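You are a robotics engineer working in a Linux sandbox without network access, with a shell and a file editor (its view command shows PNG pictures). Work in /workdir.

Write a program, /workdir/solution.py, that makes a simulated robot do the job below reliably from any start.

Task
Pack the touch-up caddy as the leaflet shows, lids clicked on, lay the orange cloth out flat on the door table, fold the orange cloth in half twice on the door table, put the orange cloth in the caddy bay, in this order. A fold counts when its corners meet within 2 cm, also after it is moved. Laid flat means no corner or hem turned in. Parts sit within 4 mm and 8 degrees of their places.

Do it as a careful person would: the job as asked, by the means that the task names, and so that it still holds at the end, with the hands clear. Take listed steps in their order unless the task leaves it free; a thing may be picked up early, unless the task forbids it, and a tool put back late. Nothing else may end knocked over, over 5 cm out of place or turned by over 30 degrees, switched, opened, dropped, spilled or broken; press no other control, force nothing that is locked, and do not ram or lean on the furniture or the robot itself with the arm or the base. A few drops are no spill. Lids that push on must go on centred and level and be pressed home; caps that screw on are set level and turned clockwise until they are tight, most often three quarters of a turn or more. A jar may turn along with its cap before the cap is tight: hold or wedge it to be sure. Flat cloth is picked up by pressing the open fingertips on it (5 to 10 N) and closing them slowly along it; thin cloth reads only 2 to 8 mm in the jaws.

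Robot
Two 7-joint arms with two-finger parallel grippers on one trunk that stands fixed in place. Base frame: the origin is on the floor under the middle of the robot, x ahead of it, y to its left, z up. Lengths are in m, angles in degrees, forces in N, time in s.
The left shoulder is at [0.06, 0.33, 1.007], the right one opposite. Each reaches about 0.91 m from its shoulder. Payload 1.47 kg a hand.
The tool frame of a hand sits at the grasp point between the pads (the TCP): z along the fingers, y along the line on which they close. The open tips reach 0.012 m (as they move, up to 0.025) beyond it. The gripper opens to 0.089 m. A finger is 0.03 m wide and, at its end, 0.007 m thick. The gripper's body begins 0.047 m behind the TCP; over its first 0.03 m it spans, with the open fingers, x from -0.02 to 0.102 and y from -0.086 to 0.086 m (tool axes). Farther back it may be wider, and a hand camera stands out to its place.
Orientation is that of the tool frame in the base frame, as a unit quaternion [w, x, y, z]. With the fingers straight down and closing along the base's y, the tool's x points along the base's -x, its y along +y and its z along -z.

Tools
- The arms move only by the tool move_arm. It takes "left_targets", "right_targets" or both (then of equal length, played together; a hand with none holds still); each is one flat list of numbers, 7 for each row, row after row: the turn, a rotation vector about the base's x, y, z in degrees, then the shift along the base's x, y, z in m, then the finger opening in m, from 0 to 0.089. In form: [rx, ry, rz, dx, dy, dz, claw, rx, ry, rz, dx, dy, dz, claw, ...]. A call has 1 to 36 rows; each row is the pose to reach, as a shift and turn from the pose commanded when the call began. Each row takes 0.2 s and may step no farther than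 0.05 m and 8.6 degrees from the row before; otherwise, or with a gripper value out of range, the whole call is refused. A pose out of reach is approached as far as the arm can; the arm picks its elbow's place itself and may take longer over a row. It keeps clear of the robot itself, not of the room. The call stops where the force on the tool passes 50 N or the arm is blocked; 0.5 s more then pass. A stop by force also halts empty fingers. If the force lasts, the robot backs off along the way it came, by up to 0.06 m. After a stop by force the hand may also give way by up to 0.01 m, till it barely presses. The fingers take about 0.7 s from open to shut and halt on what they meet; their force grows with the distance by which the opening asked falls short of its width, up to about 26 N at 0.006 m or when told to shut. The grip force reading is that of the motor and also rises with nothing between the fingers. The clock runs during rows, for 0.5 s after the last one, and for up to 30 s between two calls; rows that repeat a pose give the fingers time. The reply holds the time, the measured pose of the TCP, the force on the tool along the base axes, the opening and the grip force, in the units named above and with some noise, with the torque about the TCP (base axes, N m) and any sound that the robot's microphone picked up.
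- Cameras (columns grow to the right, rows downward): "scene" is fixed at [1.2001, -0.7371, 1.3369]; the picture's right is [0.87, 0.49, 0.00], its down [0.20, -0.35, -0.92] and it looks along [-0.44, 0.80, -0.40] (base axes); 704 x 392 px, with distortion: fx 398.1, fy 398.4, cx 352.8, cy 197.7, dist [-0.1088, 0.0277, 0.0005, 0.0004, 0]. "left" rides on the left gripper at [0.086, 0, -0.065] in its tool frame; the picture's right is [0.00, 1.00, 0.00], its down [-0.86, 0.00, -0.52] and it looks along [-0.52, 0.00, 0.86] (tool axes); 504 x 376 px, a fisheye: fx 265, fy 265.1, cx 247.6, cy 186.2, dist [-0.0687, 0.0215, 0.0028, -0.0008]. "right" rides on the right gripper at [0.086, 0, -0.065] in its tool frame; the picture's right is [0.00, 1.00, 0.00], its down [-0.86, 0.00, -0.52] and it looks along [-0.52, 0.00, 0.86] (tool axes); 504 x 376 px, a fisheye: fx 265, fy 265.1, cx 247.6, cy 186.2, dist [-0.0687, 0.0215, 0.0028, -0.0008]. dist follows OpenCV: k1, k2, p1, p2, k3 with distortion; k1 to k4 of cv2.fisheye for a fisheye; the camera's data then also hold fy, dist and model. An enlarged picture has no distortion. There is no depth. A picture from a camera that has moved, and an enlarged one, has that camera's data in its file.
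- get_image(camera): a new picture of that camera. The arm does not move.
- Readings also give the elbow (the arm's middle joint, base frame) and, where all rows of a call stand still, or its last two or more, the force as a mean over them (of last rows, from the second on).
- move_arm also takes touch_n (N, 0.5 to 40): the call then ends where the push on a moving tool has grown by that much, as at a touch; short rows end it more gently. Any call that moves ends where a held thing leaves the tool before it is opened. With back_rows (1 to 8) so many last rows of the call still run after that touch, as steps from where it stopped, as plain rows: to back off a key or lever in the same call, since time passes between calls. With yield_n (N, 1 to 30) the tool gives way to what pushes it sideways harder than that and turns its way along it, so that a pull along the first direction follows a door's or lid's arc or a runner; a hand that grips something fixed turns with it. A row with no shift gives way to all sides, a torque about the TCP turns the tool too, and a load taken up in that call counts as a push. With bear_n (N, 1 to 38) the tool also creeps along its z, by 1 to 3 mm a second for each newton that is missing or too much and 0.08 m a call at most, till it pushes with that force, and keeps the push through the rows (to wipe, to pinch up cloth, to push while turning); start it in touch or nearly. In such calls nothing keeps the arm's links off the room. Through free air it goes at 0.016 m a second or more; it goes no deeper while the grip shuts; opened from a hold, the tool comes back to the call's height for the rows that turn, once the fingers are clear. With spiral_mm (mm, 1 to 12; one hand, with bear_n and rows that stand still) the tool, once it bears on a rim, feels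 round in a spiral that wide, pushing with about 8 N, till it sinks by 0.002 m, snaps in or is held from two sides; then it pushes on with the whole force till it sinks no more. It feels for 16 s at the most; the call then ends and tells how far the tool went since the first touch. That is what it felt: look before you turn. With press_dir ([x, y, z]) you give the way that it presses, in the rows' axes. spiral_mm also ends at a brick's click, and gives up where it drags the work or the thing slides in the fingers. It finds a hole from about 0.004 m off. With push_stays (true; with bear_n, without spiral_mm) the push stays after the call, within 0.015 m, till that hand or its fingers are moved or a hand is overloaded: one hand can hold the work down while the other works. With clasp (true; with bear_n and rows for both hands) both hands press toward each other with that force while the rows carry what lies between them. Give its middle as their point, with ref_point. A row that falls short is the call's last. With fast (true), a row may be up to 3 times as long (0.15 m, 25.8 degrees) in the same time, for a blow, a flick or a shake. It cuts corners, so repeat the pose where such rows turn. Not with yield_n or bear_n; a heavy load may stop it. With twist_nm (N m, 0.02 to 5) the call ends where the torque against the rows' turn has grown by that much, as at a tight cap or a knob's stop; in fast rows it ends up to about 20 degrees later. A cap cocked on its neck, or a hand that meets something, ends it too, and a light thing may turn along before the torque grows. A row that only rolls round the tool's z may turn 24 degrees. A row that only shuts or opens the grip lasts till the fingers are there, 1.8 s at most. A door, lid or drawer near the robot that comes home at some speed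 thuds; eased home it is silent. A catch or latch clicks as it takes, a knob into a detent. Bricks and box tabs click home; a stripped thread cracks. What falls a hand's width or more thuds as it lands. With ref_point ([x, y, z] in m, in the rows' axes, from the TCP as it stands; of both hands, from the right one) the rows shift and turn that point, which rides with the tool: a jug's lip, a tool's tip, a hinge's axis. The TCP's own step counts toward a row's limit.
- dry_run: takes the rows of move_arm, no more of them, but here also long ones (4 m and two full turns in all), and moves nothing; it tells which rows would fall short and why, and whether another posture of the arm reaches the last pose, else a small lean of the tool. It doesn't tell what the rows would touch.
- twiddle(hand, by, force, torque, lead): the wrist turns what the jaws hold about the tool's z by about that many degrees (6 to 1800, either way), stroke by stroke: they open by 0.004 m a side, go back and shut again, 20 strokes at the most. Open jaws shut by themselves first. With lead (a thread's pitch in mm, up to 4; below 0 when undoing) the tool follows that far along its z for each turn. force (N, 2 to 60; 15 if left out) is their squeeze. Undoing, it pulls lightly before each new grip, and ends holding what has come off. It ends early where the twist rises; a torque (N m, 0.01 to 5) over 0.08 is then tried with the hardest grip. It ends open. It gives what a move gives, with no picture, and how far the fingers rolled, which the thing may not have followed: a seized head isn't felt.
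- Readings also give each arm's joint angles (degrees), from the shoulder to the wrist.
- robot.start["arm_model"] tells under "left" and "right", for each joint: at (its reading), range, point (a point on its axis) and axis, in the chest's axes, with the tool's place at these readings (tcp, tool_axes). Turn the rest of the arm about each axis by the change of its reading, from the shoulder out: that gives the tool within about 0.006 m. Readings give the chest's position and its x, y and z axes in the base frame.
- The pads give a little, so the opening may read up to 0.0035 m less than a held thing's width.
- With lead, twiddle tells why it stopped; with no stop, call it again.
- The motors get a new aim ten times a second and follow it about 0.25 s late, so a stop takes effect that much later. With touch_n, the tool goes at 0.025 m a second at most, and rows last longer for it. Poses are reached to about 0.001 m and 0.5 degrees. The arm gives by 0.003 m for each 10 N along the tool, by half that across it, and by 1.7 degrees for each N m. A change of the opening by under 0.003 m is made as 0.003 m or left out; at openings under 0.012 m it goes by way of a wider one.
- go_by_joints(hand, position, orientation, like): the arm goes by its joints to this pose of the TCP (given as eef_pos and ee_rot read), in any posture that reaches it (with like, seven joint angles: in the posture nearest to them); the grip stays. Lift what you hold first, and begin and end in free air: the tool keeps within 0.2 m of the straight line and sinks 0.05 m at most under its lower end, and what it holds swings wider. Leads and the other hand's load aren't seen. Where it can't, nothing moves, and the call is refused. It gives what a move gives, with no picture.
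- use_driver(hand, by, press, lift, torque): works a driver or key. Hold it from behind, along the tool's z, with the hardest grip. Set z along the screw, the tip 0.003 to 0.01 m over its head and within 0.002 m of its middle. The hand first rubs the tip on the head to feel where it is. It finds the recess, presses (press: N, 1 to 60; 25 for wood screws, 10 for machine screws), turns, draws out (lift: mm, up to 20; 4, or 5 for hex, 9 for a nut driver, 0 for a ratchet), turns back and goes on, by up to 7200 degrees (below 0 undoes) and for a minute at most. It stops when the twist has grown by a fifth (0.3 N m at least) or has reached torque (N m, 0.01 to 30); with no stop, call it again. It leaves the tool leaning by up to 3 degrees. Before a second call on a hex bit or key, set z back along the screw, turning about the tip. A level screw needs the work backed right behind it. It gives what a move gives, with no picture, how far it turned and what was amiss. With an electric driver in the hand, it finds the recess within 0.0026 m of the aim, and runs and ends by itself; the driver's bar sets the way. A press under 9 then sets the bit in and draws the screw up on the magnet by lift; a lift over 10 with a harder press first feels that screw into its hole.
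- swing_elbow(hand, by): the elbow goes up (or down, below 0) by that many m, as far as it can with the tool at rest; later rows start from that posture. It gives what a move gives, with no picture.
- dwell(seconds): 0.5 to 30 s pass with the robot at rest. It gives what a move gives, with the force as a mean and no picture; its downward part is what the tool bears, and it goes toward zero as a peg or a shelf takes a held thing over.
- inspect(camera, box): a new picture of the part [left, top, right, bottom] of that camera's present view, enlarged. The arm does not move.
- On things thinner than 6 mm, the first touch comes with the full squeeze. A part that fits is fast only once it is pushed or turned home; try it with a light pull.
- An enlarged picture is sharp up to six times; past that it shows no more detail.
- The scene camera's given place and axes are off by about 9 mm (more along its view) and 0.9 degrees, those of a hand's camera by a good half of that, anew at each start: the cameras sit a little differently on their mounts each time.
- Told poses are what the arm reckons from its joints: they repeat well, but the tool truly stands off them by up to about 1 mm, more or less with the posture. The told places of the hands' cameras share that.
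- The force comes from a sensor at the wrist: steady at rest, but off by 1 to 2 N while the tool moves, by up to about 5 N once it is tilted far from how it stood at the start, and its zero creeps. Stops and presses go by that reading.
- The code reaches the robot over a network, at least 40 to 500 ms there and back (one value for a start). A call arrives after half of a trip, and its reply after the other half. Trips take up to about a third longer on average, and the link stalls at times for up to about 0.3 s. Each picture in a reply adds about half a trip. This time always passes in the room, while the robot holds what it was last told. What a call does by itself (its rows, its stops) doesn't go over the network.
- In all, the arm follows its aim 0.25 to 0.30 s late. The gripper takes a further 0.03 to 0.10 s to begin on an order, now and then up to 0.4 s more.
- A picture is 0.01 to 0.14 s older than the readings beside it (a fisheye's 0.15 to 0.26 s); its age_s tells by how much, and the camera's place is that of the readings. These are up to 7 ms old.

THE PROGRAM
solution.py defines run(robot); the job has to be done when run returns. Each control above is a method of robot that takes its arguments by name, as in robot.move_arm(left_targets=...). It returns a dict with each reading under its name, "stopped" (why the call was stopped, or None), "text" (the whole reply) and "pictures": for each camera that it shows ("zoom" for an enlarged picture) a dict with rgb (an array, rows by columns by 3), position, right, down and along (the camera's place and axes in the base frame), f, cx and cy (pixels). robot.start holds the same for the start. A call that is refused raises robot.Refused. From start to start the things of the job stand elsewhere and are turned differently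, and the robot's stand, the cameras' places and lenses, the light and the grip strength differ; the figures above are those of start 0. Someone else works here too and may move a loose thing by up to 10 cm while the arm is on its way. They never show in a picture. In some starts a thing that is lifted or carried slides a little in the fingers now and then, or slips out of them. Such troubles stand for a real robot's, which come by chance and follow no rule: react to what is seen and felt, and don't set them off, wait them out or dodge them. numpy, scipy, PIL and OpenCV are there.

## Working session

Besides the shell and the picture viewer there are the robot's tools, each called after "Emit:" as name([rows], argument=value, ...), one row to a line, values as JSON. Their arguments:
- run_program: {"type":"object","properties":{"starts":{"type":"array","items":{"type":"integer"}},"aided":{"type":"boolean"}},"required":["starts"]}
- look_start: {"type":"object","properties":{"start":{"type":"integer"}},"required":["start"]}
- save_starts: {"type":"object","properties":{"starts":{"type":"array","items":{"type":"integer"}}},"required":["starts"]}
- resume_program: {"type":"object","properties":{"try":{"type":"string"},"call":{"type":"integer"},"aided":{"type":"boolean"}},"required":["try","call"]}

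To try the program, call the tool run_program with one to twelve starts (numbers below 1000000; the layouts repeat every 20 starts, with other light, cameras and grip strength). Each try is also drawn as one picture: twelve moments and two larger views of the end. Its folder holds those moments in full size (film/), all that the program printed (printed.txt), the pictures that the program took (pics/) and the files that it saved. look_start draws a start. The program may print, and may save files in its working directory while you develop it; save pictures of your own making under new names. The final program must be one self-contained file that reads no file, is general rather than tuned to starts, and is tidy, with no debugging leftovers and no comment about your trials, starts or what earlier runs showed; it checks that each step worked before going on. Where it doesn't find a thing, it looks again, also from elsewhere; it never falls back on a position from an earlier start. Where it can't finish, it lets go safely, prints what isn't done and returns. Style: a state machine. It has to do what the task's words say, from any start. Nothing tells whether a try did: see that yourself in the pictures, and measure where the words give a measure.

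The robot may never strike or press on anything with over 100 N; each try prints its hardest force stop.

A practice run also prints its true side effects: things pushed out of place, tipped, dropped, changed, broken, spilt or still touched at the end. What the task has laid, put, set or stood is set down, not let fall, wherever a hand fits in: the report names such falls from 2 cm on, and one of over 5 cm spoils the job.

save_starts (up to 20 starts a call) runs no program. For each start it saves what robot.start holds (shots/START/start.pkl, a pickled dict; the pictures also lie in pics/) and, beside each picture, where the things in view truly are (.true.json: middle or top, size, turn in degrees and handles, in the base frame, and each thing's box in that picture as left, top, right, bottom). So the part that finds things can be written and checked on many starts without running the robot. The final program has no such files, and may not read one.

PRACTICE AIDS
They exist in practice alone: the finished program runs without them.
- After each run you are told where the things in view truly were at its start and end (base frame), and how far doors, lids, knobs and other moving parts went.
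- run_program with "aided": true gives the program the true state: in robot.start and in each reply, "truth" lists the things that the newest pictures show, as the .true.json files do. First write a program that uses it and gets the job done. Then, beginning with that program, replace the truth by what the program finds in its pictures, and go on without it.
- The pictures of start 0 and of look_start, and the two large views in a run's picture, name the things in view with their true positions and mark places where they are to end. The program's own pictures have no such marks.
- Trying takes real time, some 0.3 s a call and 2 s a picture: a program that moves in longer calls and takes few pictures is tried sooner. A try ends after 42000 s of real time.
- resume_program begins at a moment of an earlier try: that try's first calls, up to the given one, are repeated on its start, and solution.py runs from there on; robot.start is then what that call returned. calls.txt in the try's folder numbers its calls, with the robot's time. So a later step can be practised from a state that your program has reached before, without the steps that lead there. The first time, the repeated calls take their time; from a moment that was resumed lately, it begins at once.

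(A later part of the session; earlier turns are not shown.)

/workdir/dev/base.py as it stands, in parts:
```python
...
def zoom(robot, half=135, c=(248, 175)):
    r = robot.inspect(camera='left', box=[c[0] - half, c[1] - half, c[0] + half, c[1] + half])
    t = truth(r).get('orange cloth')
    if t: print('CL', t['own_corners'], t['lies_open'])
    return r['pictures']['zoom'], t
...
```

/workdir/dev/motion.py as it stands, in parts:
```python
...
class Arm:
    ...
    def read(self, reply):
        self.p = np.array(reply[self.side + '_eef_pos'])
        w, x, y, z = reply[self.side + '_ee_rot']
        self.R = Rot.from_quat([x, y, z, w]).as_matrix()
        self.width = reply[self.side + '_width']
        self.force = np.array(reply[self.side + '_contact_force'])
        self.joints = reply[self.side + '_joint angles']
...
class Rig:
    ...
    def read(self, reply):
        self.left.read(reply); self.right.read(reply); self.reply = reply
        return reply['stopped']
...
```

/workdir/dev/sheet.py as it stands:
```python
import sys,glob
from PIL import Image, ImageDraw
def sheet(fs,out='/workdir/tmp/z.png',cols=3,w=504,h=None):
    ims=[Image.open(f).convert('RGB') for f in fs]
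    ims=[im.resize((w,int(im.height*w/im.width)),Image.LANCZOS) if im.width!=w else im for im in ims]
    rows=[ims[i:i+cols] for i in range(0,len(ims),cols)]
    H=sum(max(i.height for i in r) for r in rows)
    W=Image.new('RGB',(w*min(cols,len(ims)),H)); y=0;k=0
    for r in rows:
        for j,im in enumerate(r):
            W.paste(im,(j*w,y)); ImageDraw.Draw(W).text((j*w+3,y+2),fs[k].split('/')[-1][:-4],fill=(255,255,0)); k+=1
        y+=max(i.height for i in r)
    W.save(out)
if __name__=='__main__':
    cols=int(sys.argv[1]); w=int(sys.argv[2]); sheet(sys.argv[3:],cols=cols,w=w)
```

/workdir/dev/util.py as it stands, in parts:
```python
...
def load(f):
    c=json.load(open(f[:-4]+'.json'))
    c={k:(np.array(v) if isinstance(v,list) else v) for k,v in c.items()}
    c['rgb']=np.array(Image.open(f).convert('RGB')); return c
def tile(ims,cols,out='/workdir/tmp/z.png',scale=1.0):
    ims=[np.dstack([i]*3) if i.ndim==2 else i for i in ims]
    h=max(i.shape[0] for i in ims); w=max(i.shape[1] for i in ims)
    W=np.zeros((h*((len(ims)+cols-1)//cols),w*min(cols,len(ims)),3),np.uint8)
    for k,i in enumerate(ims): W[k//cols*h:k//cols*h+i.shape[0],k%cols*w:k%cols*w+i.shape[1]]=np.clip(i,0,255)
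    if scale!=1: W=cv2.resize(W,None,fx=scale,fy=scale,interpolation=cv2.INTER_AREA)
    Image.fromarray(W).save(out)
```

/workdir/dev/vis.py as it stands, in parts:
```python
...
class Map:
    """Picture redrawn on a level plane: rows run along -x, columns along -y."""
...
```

View /workdir/tmp/z.png

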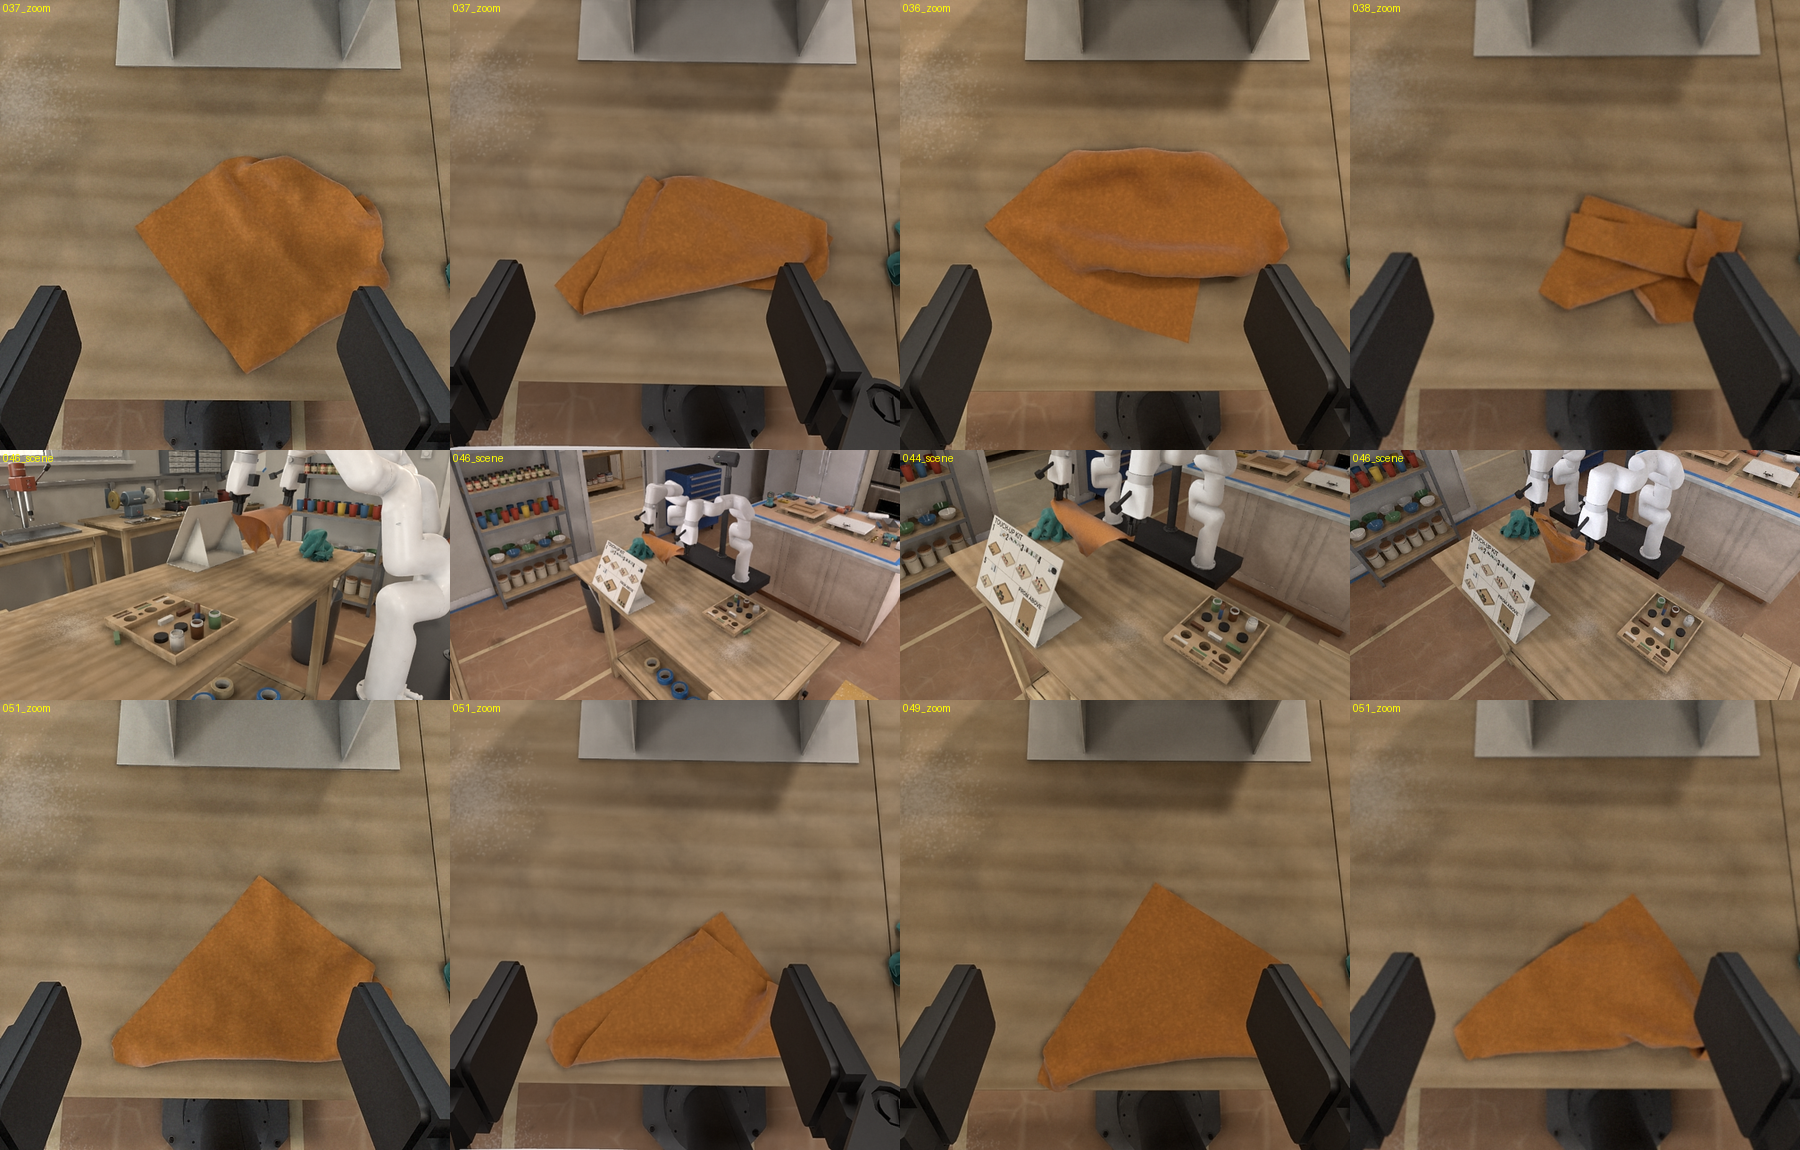

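```bash
cd /workdir; ls; wc -l dev/*.py
```

```text
dev
pics
runs
shots
solution.py
start0
tmp
  107 dev/base.py
   13 dev/dbg.py
   17 dev/e1.py
   21 dev/e2.py
   25 dev/e3.py
   17 dev/e4.py
   12 dev/e5.py
   69 dev/e6.py
   40 dev/kin.py
   81 dev/motion.py
   15 dev/sheet.py
   13 dev/util.py
   58 dev/vis.py
  488 total
```

```bash
cd /workdir; cat dev/motion.py dev/vis.py dev/dbg.py dev/e6.py dev/util.py
```

```text
import numpy as np, cv2, json, pickle
from scipy.spatial.transform import Rotation as Rot

TABLE = 0.88
UP = np.array([0.0, 0.0, 1.0])
WIDE = 0.089

def unit(v):
    v = np.asarray(v, float)
    return v / np.maximum(np.linalg.norm(v, axis=-1, keepdims=True), 1e-9)

def heading(v): return float(np.degrees(np.arctan2(v[1], v[0])))

def wrap(angle, period=360.0): return (angle + period / 2) % period - period / 2

def tool(yaw, tilt=0.0):
    return Rot.from_euler('ZY', [yaw, -tilt], degrees=True).as_matrix() @ np.diag([1.0, -1.0, -1.0])

def tip_length(width): return 0.025 - 2.2 * (width - 0.012) ** 2

class Arm:
    def __init__(self, side):
        self.side = side
        self.shoulder = np.array([0.06, 0.33 if side == 'left' else -0.33, 1.007])
        self.claw = WIDE
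    def read(self, reply):
        self.p = np.array(reply[self.side + '_eef_pos'])
        w, x, y, z = reply[self.side + '_ee_rot']
        self.R = Rot.from_quat([x, y, z, w]).as_matrix()
        self.width = reply[self.side + '_width']
        self.force = np.array(reply[self.side + '_contact_force'])
        self.joints = reply[self.side + '_joint angles']
    def reaches(self, p, R):
        d = p - 0.247 * R[:, 2] - self.shoulder
        return np.linalg.norm(d - 0.076 * unit(d - (d @ R[:, 2]) * R[:, 2])) < 0.63
    def tips_at(self, xy, height, yaw=0.0, tilt=0.0, width=0.0):
        """Pose with the fingertips that high over the table, leaning as little over `tilt` as the reach allows."""
        for lean in np.arange(tilt, 89):
            R = tool(yaw, lean)
            p = np.array([xy[0], xy[1], TABLE + height + 0.013 * abs(R[2, 0])]) - tip_length(width) * R[:, 2]
            if self.reaches(p, R): return p, R
        raise ValueError('out of reach %s %s %s' % (self.side, xy, yaw))

class Rig:
    def __init__(self, robot):
        self.robot = robot
        self.left, self.right = Arm('left'), Arm('right')
        self.read(robot.start)
    def read(self, reply):
        self.left.read(reply); self.right.read(reply); self.reply = reply
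        return reply['stopped']
    def move(self, plans, step=0.045, turn=8.0, still=0, **options):
        """plans: for each arm that moves, equally many goals (position, orientation[, opening]); None keeps a value."""
        tracks = {arm: [(arm.p, arm.R, arm.claw)] for arm in plans}
        for goals in zip(*plans.values()):
            legs = {}
            for arm, goal in zip(plans, goals):
                last = tracks[arm][-1]
                p, R, claw = [a if b is None else b for a, b in zip(last, (*goal, None))]
                legs[arm] = last, np.asarray(p) - last[0], Rot.from_matrix(R @ last[1].T).as_rotvec(), claw - last[2]
            n = int(np.ceil(max(max(np.linalg.norm(d) / step, np.degrees(np.linalg.norm(r)) / turn, 1) for _, d, r, _ in legs.values())))
            for arm, ((p, R, claw), d, r, c) in legs.items():
                tracks[arm] += [(p + d * s, Rot.from_rotvec(r * s).as_matrix() @ R, claw + c * s) for s in np.arange(1, n + 1) / n]
        tracks = {arm: t[1:] + t[-1:] * still for arm, t in tracks.items()}
        for first in range(0, len(tracks[arm]), 36):
            rows = {}
            for arm, track in tracks.items():
                part = track[first:first + 36]
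                arm.claw = part[-1][2]
                rows[arm.side + '_targets'] = [float(v) for p, R, claw in part for v in (
                    *Rot.from_matrix(R @ arm.R.T).as_rotvec(degrees=True), *(p - arm.p), np.clip(claw, 0, WIDE))]
            stopped = self.read(self.robot.move_arm(**rows, **options))
            if stopped: return stopped
    def go(self, arm, *goals, **options): return self.move({arm: goals}, **options)
    def swing(self, arm, p, R, like):
        x, y, z, w = Rot.from_matrix(R).as_quat()
        return self.read(self.robot.go_by_joints(hand=arm.side, position=[float(v) for v in p], orientation=[w, x, y, z], like=like))

def eye_pose(position, yaw=0.0, tilt=31.0):
    R = tool(yaw, tilt)
    return np.array(position) - R @ [0.086, 0, -0.065], R
def project(cam, X):
    d = np.asarray(X, float) - cam['position']
    x, y, z = d @ cam['right'], d @ cam['down'], d @ cam['along']
    if cam.get('model') == 'fisheye':
        r = np.maximum(np.hypot(x, y), 1e-9); t = np.arctan2(r, z)
        k = t * (1 + sum(c * t ** (2 * i + 2) for i, c in enumerate(cam['dist']))) / r
    else:
        k = 1 / np.maximum(z, 1e-6)
        if 'dist' in cam:
            r2 = np.minimum((x * x + y * y) * k * k, 2.0); k = k * (1 + cam['dist'][0] * r2 + cam['dist'][1] * r2 * r2)
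    return np.stack([cam['cx'] + cam['f'] * x * k, cam['cy'] + cam.get('fy', cam['f']) * y * k], -1)

class Map:
    """Picture redrawn on a level plane: rows run along -x, columns along -y."""
    def __init__(s, cam, centre, half, z=TABLE, res=0.001):
        s.res, s.z, s.cam = res, z, cam
        s.top = np.array(centre[:2], float) + half
        n = np.round(2 * np.broadcast_to(half, 2) / res).astype(int)
        v, u = np.mgrid[:n[0], :n[1]]
        s.grid = s.xy(np.stack([u, v], -1))
        uv = project(cam, np.dstack([s.grid, np.full(u.shape, z)])).astype(np.float32)
        s.rgb = cv2.remap(cam['rgb'], uv, None, cv2.INTER_CUBIC)
        h, w = cam['rgb'].shape[:2]
        s.seen = (uv[..., 0] > 1) & (uv[..., 0] < w - 2) & (uv[..., 1] > 1) & (uv[..., 1] < h - 2)
    def xy(s, uv): return s.top - np.asarray(uv, float)[..., ::-1] * s.res
    def uv(s, xy): return ((s.top - np.asarray(xy, float)[..., :2]) / s.res)[..., ::-1]

def tints(m, blur=0.8):
    l = np.log(cv2.GaussianBlur(m.rgb.astype(np.float32), (0, 0), blur) + 4)
    a, b = l[..., 0] - l[..., 1], l[..., 1] - l[..., 2]
    return a, b, l[..., 1]

def cloth_mask(m):
    a, b, l = tints(m)
    ok = m.seen & (m.rgb[..., 0] > 50) & (m.grid[..., 0] < 0.99) & (m.grid[..., 0] > 0.41)
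    a0 = np.percentile(a[ok & (b > 0.12)], 30)
    mask = (ok & (a - a0 > 0.19)).astype(np.uint8)
    mask = cv2.morphologyEx(mask, cv2.MORPH_CLOSE, np.ones((3, 3), np.uint8))
    cs = cv2.findContours(mask, cv2.RETR_EXTERNAL, cv2.CHAIN_APPROX_NONE)[0]
    c = max(cs, key=cv2.contourArea)
    mask = cv2.drawContours(np.zeros_like(mask), [c], 0, 1, -1)
    p = m.xy(c[:, 0]); p = np.vstack([p, p[:1]])
    from scipy.ndimage import gaussian_filter1d
    p[:-1] = gaussian_filter1d(p[:-1], 1.0, axis=0, mode='wrap'); p[-1] = p[0]
    s = np.r_[0, np.cumsum(np.linalg.norm(np.diff(p, axis=0), axis=1))]
    t = np.arange(0, s[-1], 0.001)
    return mask > 0, np.stack([np.interp(t, s, p[:, 0]), np.interp(t, s, p[:, 1])], 1)

def tips(rim):
    def ang(k):
        u, v = unit(np.roll(rim, k, 0) - rim), unit(np.roll(rim, -k, 0) - rim)
        return np.degrees(np.arccos(np.clip((u * v).sum(1), -1, 1))), unit(u + v), u[:, 0] * v[:, 1] - u[:, 1] * v[:, 0]
    a, d, cr = ang(25); a1 = ang(8)[0]
    sg = np.sign(np.sum(rim[:, 0] * np.roll(rim[:, 1], -1) - rim[:, 1] * np.roll(rim[:, 0], -1)))
    s = np.where(cr * sg < 0, (a + a1) / 2, 180); out = []
    while s.min() < 135:
        i = s.argmin(); out.append((rim[i], d[i], a[i], a1[i])); s[np.arange(i - 20, i + 21) % len(s)] = 180
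    return out
def truth(r):
    d = {}
    for t in r.get('truth', []): d.setdefault(t['name'], t)
    return d
def log(*a):
    with open('log.txt', 'a') as f: print(*a, file=f)
def aim(rig, arm, pts, margin=6):
    R = arm.R; right = R @ [0, 1, 0]; down = R @ [-0.857, 0, -0.515]; along = R @ [-0.515, 0, 0.857]
    cam = dict(position=arm.p + R @ [0.086, 0, -0.065], right=right, down=down, along=along, f=265., cx=248., cy=186., dist=[-0.0687, 0.0215, 0.0028, -0.0008], model='fisheye')
    uv = project(cam, pts); lo = np.maximum(uv.min(0) - margin, 0); hi = np.minimum(uv.max(0) + margin, [504, 376])
    r = rig.robot.inspect(camera=arm.side, box=[int(lo[0]), int(lo[1]), int(hi[0]), int(hi[1])])
    return r['pictures']['zoom'], truth(r)
def ring(c, hx, hy, z=TABLE): return np.array([[c[0] + a * hx, c[1] + b * hy, z] for a in (-1, 0, 1) for b in (-1, 0, 1)])
def pinch(rig, spots, w=0.04, n=8, press=0.0015):
    down = {}
    for arm, (xy, yaw) in spots.items():
        R = arm.tips_at(xy, 0.0, yaw, 0, w)[1]; t = np.degrees(np.arcsin(R[2, 0])) - 1e-6
        down[arm] = [(*arm.tips_at(xy, 0.07, yaw, t, w), w), arm.tips_at(xy, 0.006, yaw, t, w)]
        spots[arm] = xy, yaw, t
    rig.move(down, still=1)
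    rig.move({arm: [arm.tips_at(xy, -press, yaw, t, w)] for arm, (xy, yaw, t) in spots.items()}, still=1)
    f0 = [a.force[2] for a in spots]; z0 = [a.p[2] for a in spots]
    rig.move({a: [(a.p - a.R[:, 2] * (tip_length(c) - tip_length(w)), None, c) for c in np.linspace(w, 0, n + 1)[1:]] for a in spots}, still=2)
    print('pinch F', f0, [a.force[2] for a in spots], 'z', z0, 'w', [a.width for a in spots])
def survey(rig, yc):
    L, Rr = rig.left, rig.right
    rig.move({L: [(*eye_pose([0.55, yc - 0.33, 1.33], 0, 40), WIDE)], Rr: [([0.42, -0.22, 1.15], tool(0, 30), WIDE)]}, still=1)
    cam, T = aim(rig, L, ring((0.6, yc - 0.35), 0.2, 0.26)); c = T.get('orange cloth')
    print('CL', c and (c['own_corners'], c['lies_open']))
    m = Map(cam, (0.6, yc - 0.33), (0.22, 0.32)); return (m, *cloth_mask(m))
def two_lay(rig, a, b, yc, H):
    L, Rr = rig.left, rig.right
    if a[1] < b[1]: a, b = b, a
    u = unit(a - b); yaw = heading(u) - 90
    pinch(rig, {L: (a - 0.016 * u, yaw), Rr: (b + 0.016 * u, yaw)})
    D = np.linalg.norm(a - b) - 0.04; y = yc - 0.38
    def both(x, h, t=0): return {L: L.tips_at((x, y + D / 2), h, 0, t), Rr: Rr.tips_at((x, y - D / 2), h, 0, t)}
    g = both(0.62, H + 0.02, 10)
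    rig.move({arm: [(arm.p + 0.04 * UP, None), g[arm]] for arm in g}, still=2)
    print('up', L.width, Rr.width, L.force, Rr.force)
    y0 = L.p[1]; s = rig.go(L, (L.p + [0, 0.08, 0], None), step=0.02, touch_n=2.5)
    D += L.p[1] - y0 - 0.004; print('taut', bool(s), round(D, 3), L.width, Rr.width, L.force, Rr.force)
    H = 0.26 if D < 0.28 else 0.19
    rig.robot.get_image(camera='scene')
    gs = [both(0.76, H + 0.02, 35), both(0.74, H - 0.01, 35), both(0.47, 0.02, 20), both(0.435, 0.006, 20)]
    rig.move({arm: [g[arm] for g in gs] for arm in (L, Rr)}, step=0.035)
    print('laid', L.width, Rr.width, L.force, Rr.force)
    rig.move({arm: [(None, None, 0.03), (None, None), (arm.p + [-0.02, 0, 0.06], None)] for arm in (L, Rr)})
def run(robot):
    rig = Rig(robot); L, Rr = rig.left, rig.right; T = truth(robot.start); yc = T['door table']['top'][1]; yb = yc + 0.18
    rig.move({L: [([*L.p[:2], 1.25], None)] * 2, Rr: [([0.3, Rr.p[1], 1.22], None), ([0.3, -0.2, 1.25], None)]})
    rig.swing(Rr, [0.38, -0.25, 1.2], tool(0, 30), [10, -30, 0, 100, 0, 70, 10]); print(Rr.joints)
    rig.swing(L, *eye_pose([0.62, yb, 1.24]), [-30, 0, 0, 80, 15, 60, -35])
    rack = ring((0.672, yb), 0.05, 0.12, 0.904)
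    for pos, yaw, tilt in (([0.62, yb, 1.24], 0, 31), ([0.62, yb + 0.03, 1.13], 60, 30), ([0.55, yb, 1.13], 0, 55), ([0.64, yb - 0.06, 1.13], -45, 35), ([0.70, yb, 1.11], 0, 20)):
        rig.go(L, eye_pose(pos, yaw, tilt), still=2); aim(rig, L, rack)
    rig.go(L, eye_pose([0.66, yc - 0.12, 1.27], 0, 36), still=1)
    cam, T2 = aim(rig, L, ring((0.68, yc - 0.14), 0.2, 0.2))
    mask, rim = cloth_mask(Map(cam, (0.7, yc - 0.13), 0.22))
    lf = T['leaflet']; a = np.radians(lf['yaw'] - 90); U = np.array([np.cos(a), np.sin(a)]); V = np.array([-U[1], U[0]]); O = np.array(lf['centre'][:2])
    k = np.array(T2['orange cloth']['own_corners'][3][:2]); d = unit(rim.mean(0) - k)
    for s in np.arange(0.03, 0.15, 0.005):
        g = k + s * d
        if (g - O) @ U > 0.0965 + 0.055 or (g - O) @ V > 0.21 + 0.075: break
    print('first grasp', s, g)
    pinch(rig, {L: (g, 0)})
    rig.go(L, (L.p + [0.01, 0.02, 0.06], None), L.tips_at((0.6, yc - 0.06), 0.4, 0, 20)); print(L.width)
    def hold(O, U, back=0):
        R = tool(heading(U), 60); return np.array([*(O - 0.058 * U - 0.126 * np.array([-U[1], U[0]])), TABLE + 0.06]) - back * R[:, 2], R
    Rr.claw = 0.06
    print(rig.go(Rr, hold(O, U, 0.13), hold(O, U, 0.04), hold(O, U), still=1), Rr.joints)
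    rig.go(Rr, (None, None, 0), still=1); print('gusset', Rr.width, Rr.force)
    robot.get_image(camera='right')
    print(rig.go(Rr, hold(O + [0.03, 0.015], U), hold(np.array([0.92, O[1] + 0.015]), np.array([1., 0])), step=0.03), Rr.force, Rr.joints)
    rig.go(Rr, (None, None, 0.05), (Rr.p - 0.08 * Rr.R[:, 2], None), ([0.45, -0.22, 1.15], tool(0, 30)))
    x = 0.57
    rig.go(L, L.tips_at((x, yc - 0.06), 0.36, 0, 15), L.tips_at((x, yc - 0.46), 0.03), L.tips_at((x, yc - 0.55), 0.008), step=0.04)
    rig.go(L, (None, None, 0.03), (None, None), (L.p + [0, -0.01, 0.07], None))
    m, mask, rim = survey(rig, yc)
    D = np.linalg.norm(rim[:, None] - rim[None], axis=2); i, j = np.unravel_index(D.argmax(), D.shape)
    two_lay(rig, rim[i], rim[j], yc, 0.24)
    survey(rig, yc)
import numpy as np, cv2, json, glob, pickle, sys
from PIL import Image
def load(f):
    c=json.load(open(f[:-4]+'.json'))
    c={k:(np.array(v) if isinstance(v,list) else v) for k,v in c.items()}
    c['rgb']=np.array(Image.open(f).convert('RGB')); return c
def tile(ims,cols,out='/workdir/tmp/z.png',scale=1.0):
    ims=[np.dstack([i]*3) if i.ndim==2 else i for i in ims]
    h=max(i.shape[0] for i in ims); w=max(i.shape[1] for i in ims)
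    W=np.zeros((h*((len(ims)+cols-1)//cols),w*min(cols,len(ims)),3),np.uint8)
    for k,i in enumerate(ims): W[k//cols*h:k//cols*h+i.shape[0],k%cols*w:k%cols*w+i.shape[1]]=np.clip(i,0,255)
    if scale!=1: W=cv2.resize(W,None,fx=scale,fy=scale,interpolation=cv2.INTER_AREA)
    Image.fromarray(W).save(out)
```

```bash
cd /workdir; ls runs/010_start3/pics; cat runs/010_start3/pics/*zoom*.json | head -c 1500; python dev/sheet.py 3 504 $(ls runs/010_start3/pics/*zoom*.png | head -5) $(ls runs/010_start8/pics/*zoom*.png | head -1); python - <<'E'
import json
for t in json.load(open('/workdir/shots/3/pics/000_scene.true.json')) if True else []: print(t)
E
```

```text
000_left.json
000_left.png
000_right.json
000_right.png
000_scene.json
000_scene.png
007_zoom.json
007_zoom.png
009_zoom.json
009_zoom.png
012_zoom.json
012_zoom.png
014_zoom.json
014_zoom.png
016_zoom.json
016_zoom.png
019_zoom.json
019_zoom.png
028_right.json
028_right.png
036_zoom.json
036_zoom.png
044_scene.json
044_scene.png
049_zoom.json
049_zoom.png
{"position": [0.6208, 0.6797, 1.2408], "right": [0.0045, -1.0, -0.0031], "down": [-1.0, -0.0046, 0.0067], "along": [-0.0067, 0.0031, -1.0], "f": 628.7, "cx": 250.7, "cy": 358.9, "age_s": 0.179}{"position": [0.6186, 0.7101, 1.1305], "right": [0.8664, -0.4994, 0.002], "down": [-0.4994, -0.8663, 0.0142], "along": [-0.0053, -0.0133, -0.9999], "f": 352.3, "cx": 143.1, "cy": 264.4, "age_s": 0.188}{"position": [0.55, 0.6793, 1.1308], "right": [-0.0012, -1.0, -0.0014], "down": [-0.9158, 0.0016, -0.4016], "along": [0.4016, 0.0008, -0.9158], "f": 454.8, "cx": 252.0, "cy": 287.3, "age_s": 0.172}{"position": [0.6399, 0.6204, 1.1295], "right": [-0.7058, -0.7084, 0.0005], "down": [-0.7068, 0.7042, -0.068], "along": [0.0479, -0.0484, -0.9977], "f": 360.6, "cx": 382.1, "cy":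 178.4, "age_s": 0.171}{"position": [0.6992, 0.679, 1.1112], "right": [-0.0029, -1.0, -0.0048], "down": [-0.982, 0.002, 0.189], "along": [-0.189, 0.0053, -0.982], "f": 388.9, "cx": 252.0, "cy": 283.5, "age_s": 0.19}{"position": [0.6604, 0.3806, 1.2701], "right": [-0.0036, -1.0, 0.0074], "down": [-0.997, 0.003, -0.0775], "along": [0.0775, -0.0077, -0.997], "f": 404.5, "cx": 230.0, "cy": 229.0, "age_s": 0.201}{"position": [0.5504, 0.1701, 1.3308], "right": [-0.0014, -1.0, -0.0005], "down": [-0.9883, 0.0014, -0.1528], "along": [0.1528, 0.0004, -0.9883], "f": 369.5, "cx": 232.2, "cy": 219.2, "age_s": 0.197}{"position": [0.5505, 0.17, 1.3305], "right": [0.0021, -1.0, 0.0048], "down": [-0.9884, -0.0029, -0.1517], "along": [0.15time_s
things
```

View /workdir/tmp/z.png

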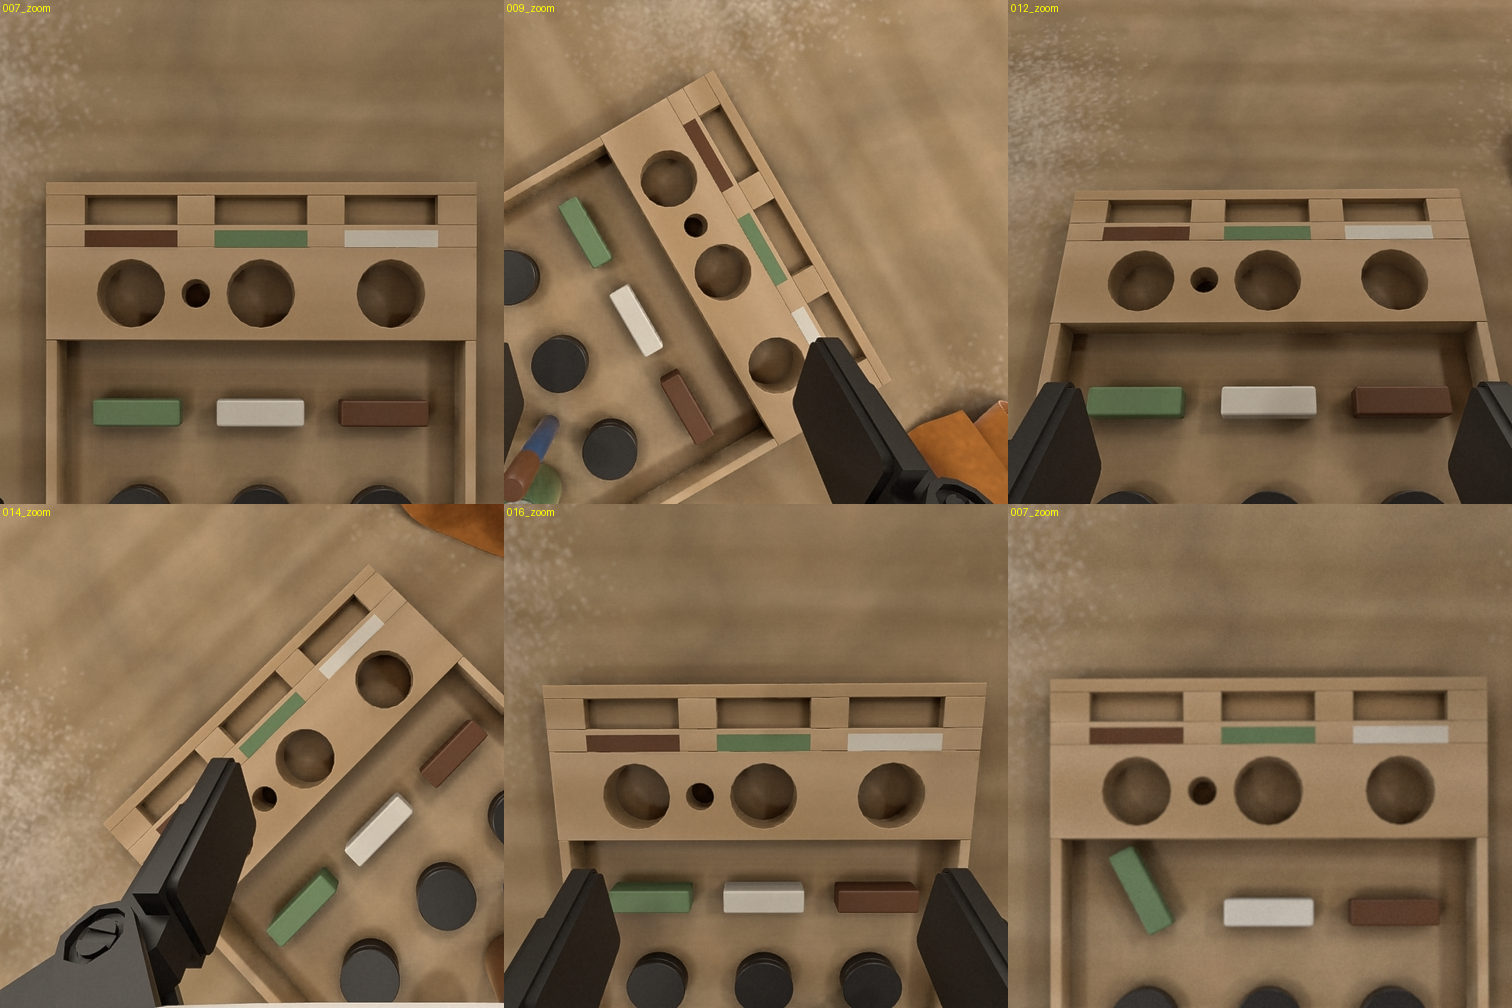

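```bash
cd /workdir; python - <<'E'
import json,glob
seen={}
for f in sorted(glob.glob('shots/3/pics/*.true.json')):
    for t in json.load(open(f))['things']:
        seen.setdefault((t['name'],str(t.get('centre',t.get('top')))),t)
for t in seen.values(): print({k:v for k,v in t.items() if k!='box'})
E
cat runs/010_start3/calls.txt | cut -c1-150 | head -60; cat shots/3/pics/000_left.json; ls start0 start0/pics
```

```text
{'name': 'white touch-up jar', 'centre': [0.47, 0.748, 0.906], 'size': [0.035, 0.035, 0.043], 'yaw': 90.0, 'tilt': 0, 'foot_top_z': [0.885, 0.928]}
{'name': 'white wax stick', 'centre': [0.59, 0.68, 0.892], 'size': [0.048, 0.014, 0.014], 'yaw': 90.0, 'tilt': 0, 'foot_top_z': [0.885, 0.899]}
{'name': 'sage touch-up jar', 'centre': [0.47, 0.612, 0.906], 'size': [0.035, 0.035, 0.043], 'yaw': 90.0, 'tilt': 0, 'foot_top_z': [0.885, 0.928]}
{'name': 'sage wax stick', 'centre': [0.59, 0.748, 0.892], 'size': [0.048, 0.014, 0.014], 'yaw': 90.0, 'tilt': 0, 'foot_top_z': [0.885, 0.899]}
{'name': 'walnut touch-up jar', 'centre': [0.47, 0.68, 0.906], 'size': [0.035, 0.035, 0.043], 'yaw': 90.0, 'tilt': 0, 'foot_top_z': [0.885, 0.928]}
{'name': 'walnut wax stick', 'centre': [0.59, 0.612, 0.892], 'size': [0.048, 0.014, 0.014], 'yaw': 90.0, 'tilt': 0, 'foot_top_z': [0.885, 0.899]}
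{'name': 'stain marker', 'centre': [0.5, 0.646, 0.921], 'size': [0.015, 0.015, 0.072], 'yaw': 90.0, 'tilt': 0, 'foot_top_z': [0.885, 0.957]}
{'name': 'jar lid', 'centre': [0.53, 0.612, 0.891], 'size': [0.037, 0.037, 0.012], 'yaw': 90.0, 'tilt': 0, 'foot_top_z': [0.885, 0.897]}
{'name': 'jar lid', 'centre': [0.53, 0.68, 0.891], 'size': [0.037, 0.037, 0.012], 'yaw': 90.0, 'tilt': 0, 'foot_top_z': [0.885, 0.897]}
{'name': 'jar lid', 'centre': [0.53, 0.748, 0.891], 'size': [0.037, 0.037, 0.012], 'yaw': 90.0, 'tilt': 0, 'foot_top_z': [0.885, 0.897]}
{'name': 'orange cloth', 'centre': [0.733, 0.427, 0.899], 'corners': [[0.62, 0.453, 0.892], [0.638, 0.309, 0.881], [0.823, 0.402, 0.881], [0.779, 0.505, 0.886]], 'top_z': 0.95, 'own_corners': [[0.759, 0.375, 0.881], [0.823, 0.455, 0.882], [0.754, 0.511, 0.887], [0.638, 0.309, 0.881]], 'lies_open': 0.32}
{'name': 'door table', 'top': [0.7, 0.5, 0.88], 'size': [1.24, 0.6], 'yaw': 90.0}
{'name': 'caddy bay', 'top': [0.53, 0.68, 0.885], 'size': [0.22, 0.199], 'yaw': 90.0}
{'name': 'leaflet', 'centre': [0.47, 0.07, 1.013], 'size': [0.42, 0.193, 0.265], 'yaw': 90.0, 'tilt': 0, 'foot_top_z': [0.88, 1.145]}
{'name': 'teal t-shirt', 'centre': [0.556, -0.252, 0.918], 'corners': [[0.463, -0.178, 0.891], [0.551, -0.343, 0.886], [0.656, -0.321, 0.89], [0.535, -0.14, 0.89]], 'top_z': 1.011, 'own_corners': [[0.637, -0.264, 0.882], [0.548, -0.279, 0.881], [0.537, -0.152, 0.881], [0.61, -0.327, 0.882]], 'lies_open': 0.16, 'neck': [0.468, -0.192, 0.882]}
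1 2.6 s move_arm
2 6.9 s go_by_joints
3 11.5 s go_by_joints
4 12.7 s move_arm
5 12.7 s inspect
6 15.4 s move_arm
7 15.4 s inspect
8 18.2 s move_arm
9 18.3 s inspect
10 20.7 s move_arm
11 20.8 s inspect
12 23.0 s move_arm
13 23.1 s inspect
14 25.6 s move_arm
15 25.7 s inspect
16 28.1 s move_arm
17 29.1 s move_arm
18 42.7 s move_arm
19 45.6 s move_arm
20 48.4 s move_arm
21 49.8 s move_arm
22 49.9 s get_image
23 54.5 s move_arm
24 58.9 s move_arm
25 63.4 s move_arm
26 65.2 s move_arm
27 67.6 s move_arm
28 67.6 s inspect
29 70.5 s move_arm
30 71.4 s move_arm
31 94.0 s move_arm
32 96.4 s move_arm
33 98.5 s move_arm
34 98.6 s get_image
35 102.8 s move_arm
36 104.4 s move_arm
37 106.6 s move_arm
38 106.7 s inspect
{"position": [0.2362, 0.4649, 1.287], "right": [-0.0015, 1.0, -0.0021], "down": [0.8568, 0.0023, 0.5157], "along": [0.5157, -0.001, -0.8568], "f": 265.0, "cx": 247.6, "cy": 186.2, "fy": 265.1, "dist": [-0.0687, 0.0215, 0.0028, -0.0008], "model": "fisheye", "age_s": 0.197}start0:
pics

start0/pics:
000_left.json
000_left.png
000_right.json
000_right.png
000_scene.json
000_scene.png
```

```bash
cd /workdir; cat > tmp/t1.py <<'E'
exec(open('dev/util.py').read()); exec(open('dev/motion.py').read()); exec(open('dev/vis.py').read())
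ims=[]
for f in sorted(glob.glob('runs/010_start3/pics/*zoom.png'))[:5]:
    c=load(f); m=Map(c,(0.672,0.68),(0.05,0.125),z=0.904,res=0.0002); ims.append(m.rgb)
tile([ims[0],ims[2],ims[4]],1)
E
python tmp/t1.py
```

```text
(no output)
```

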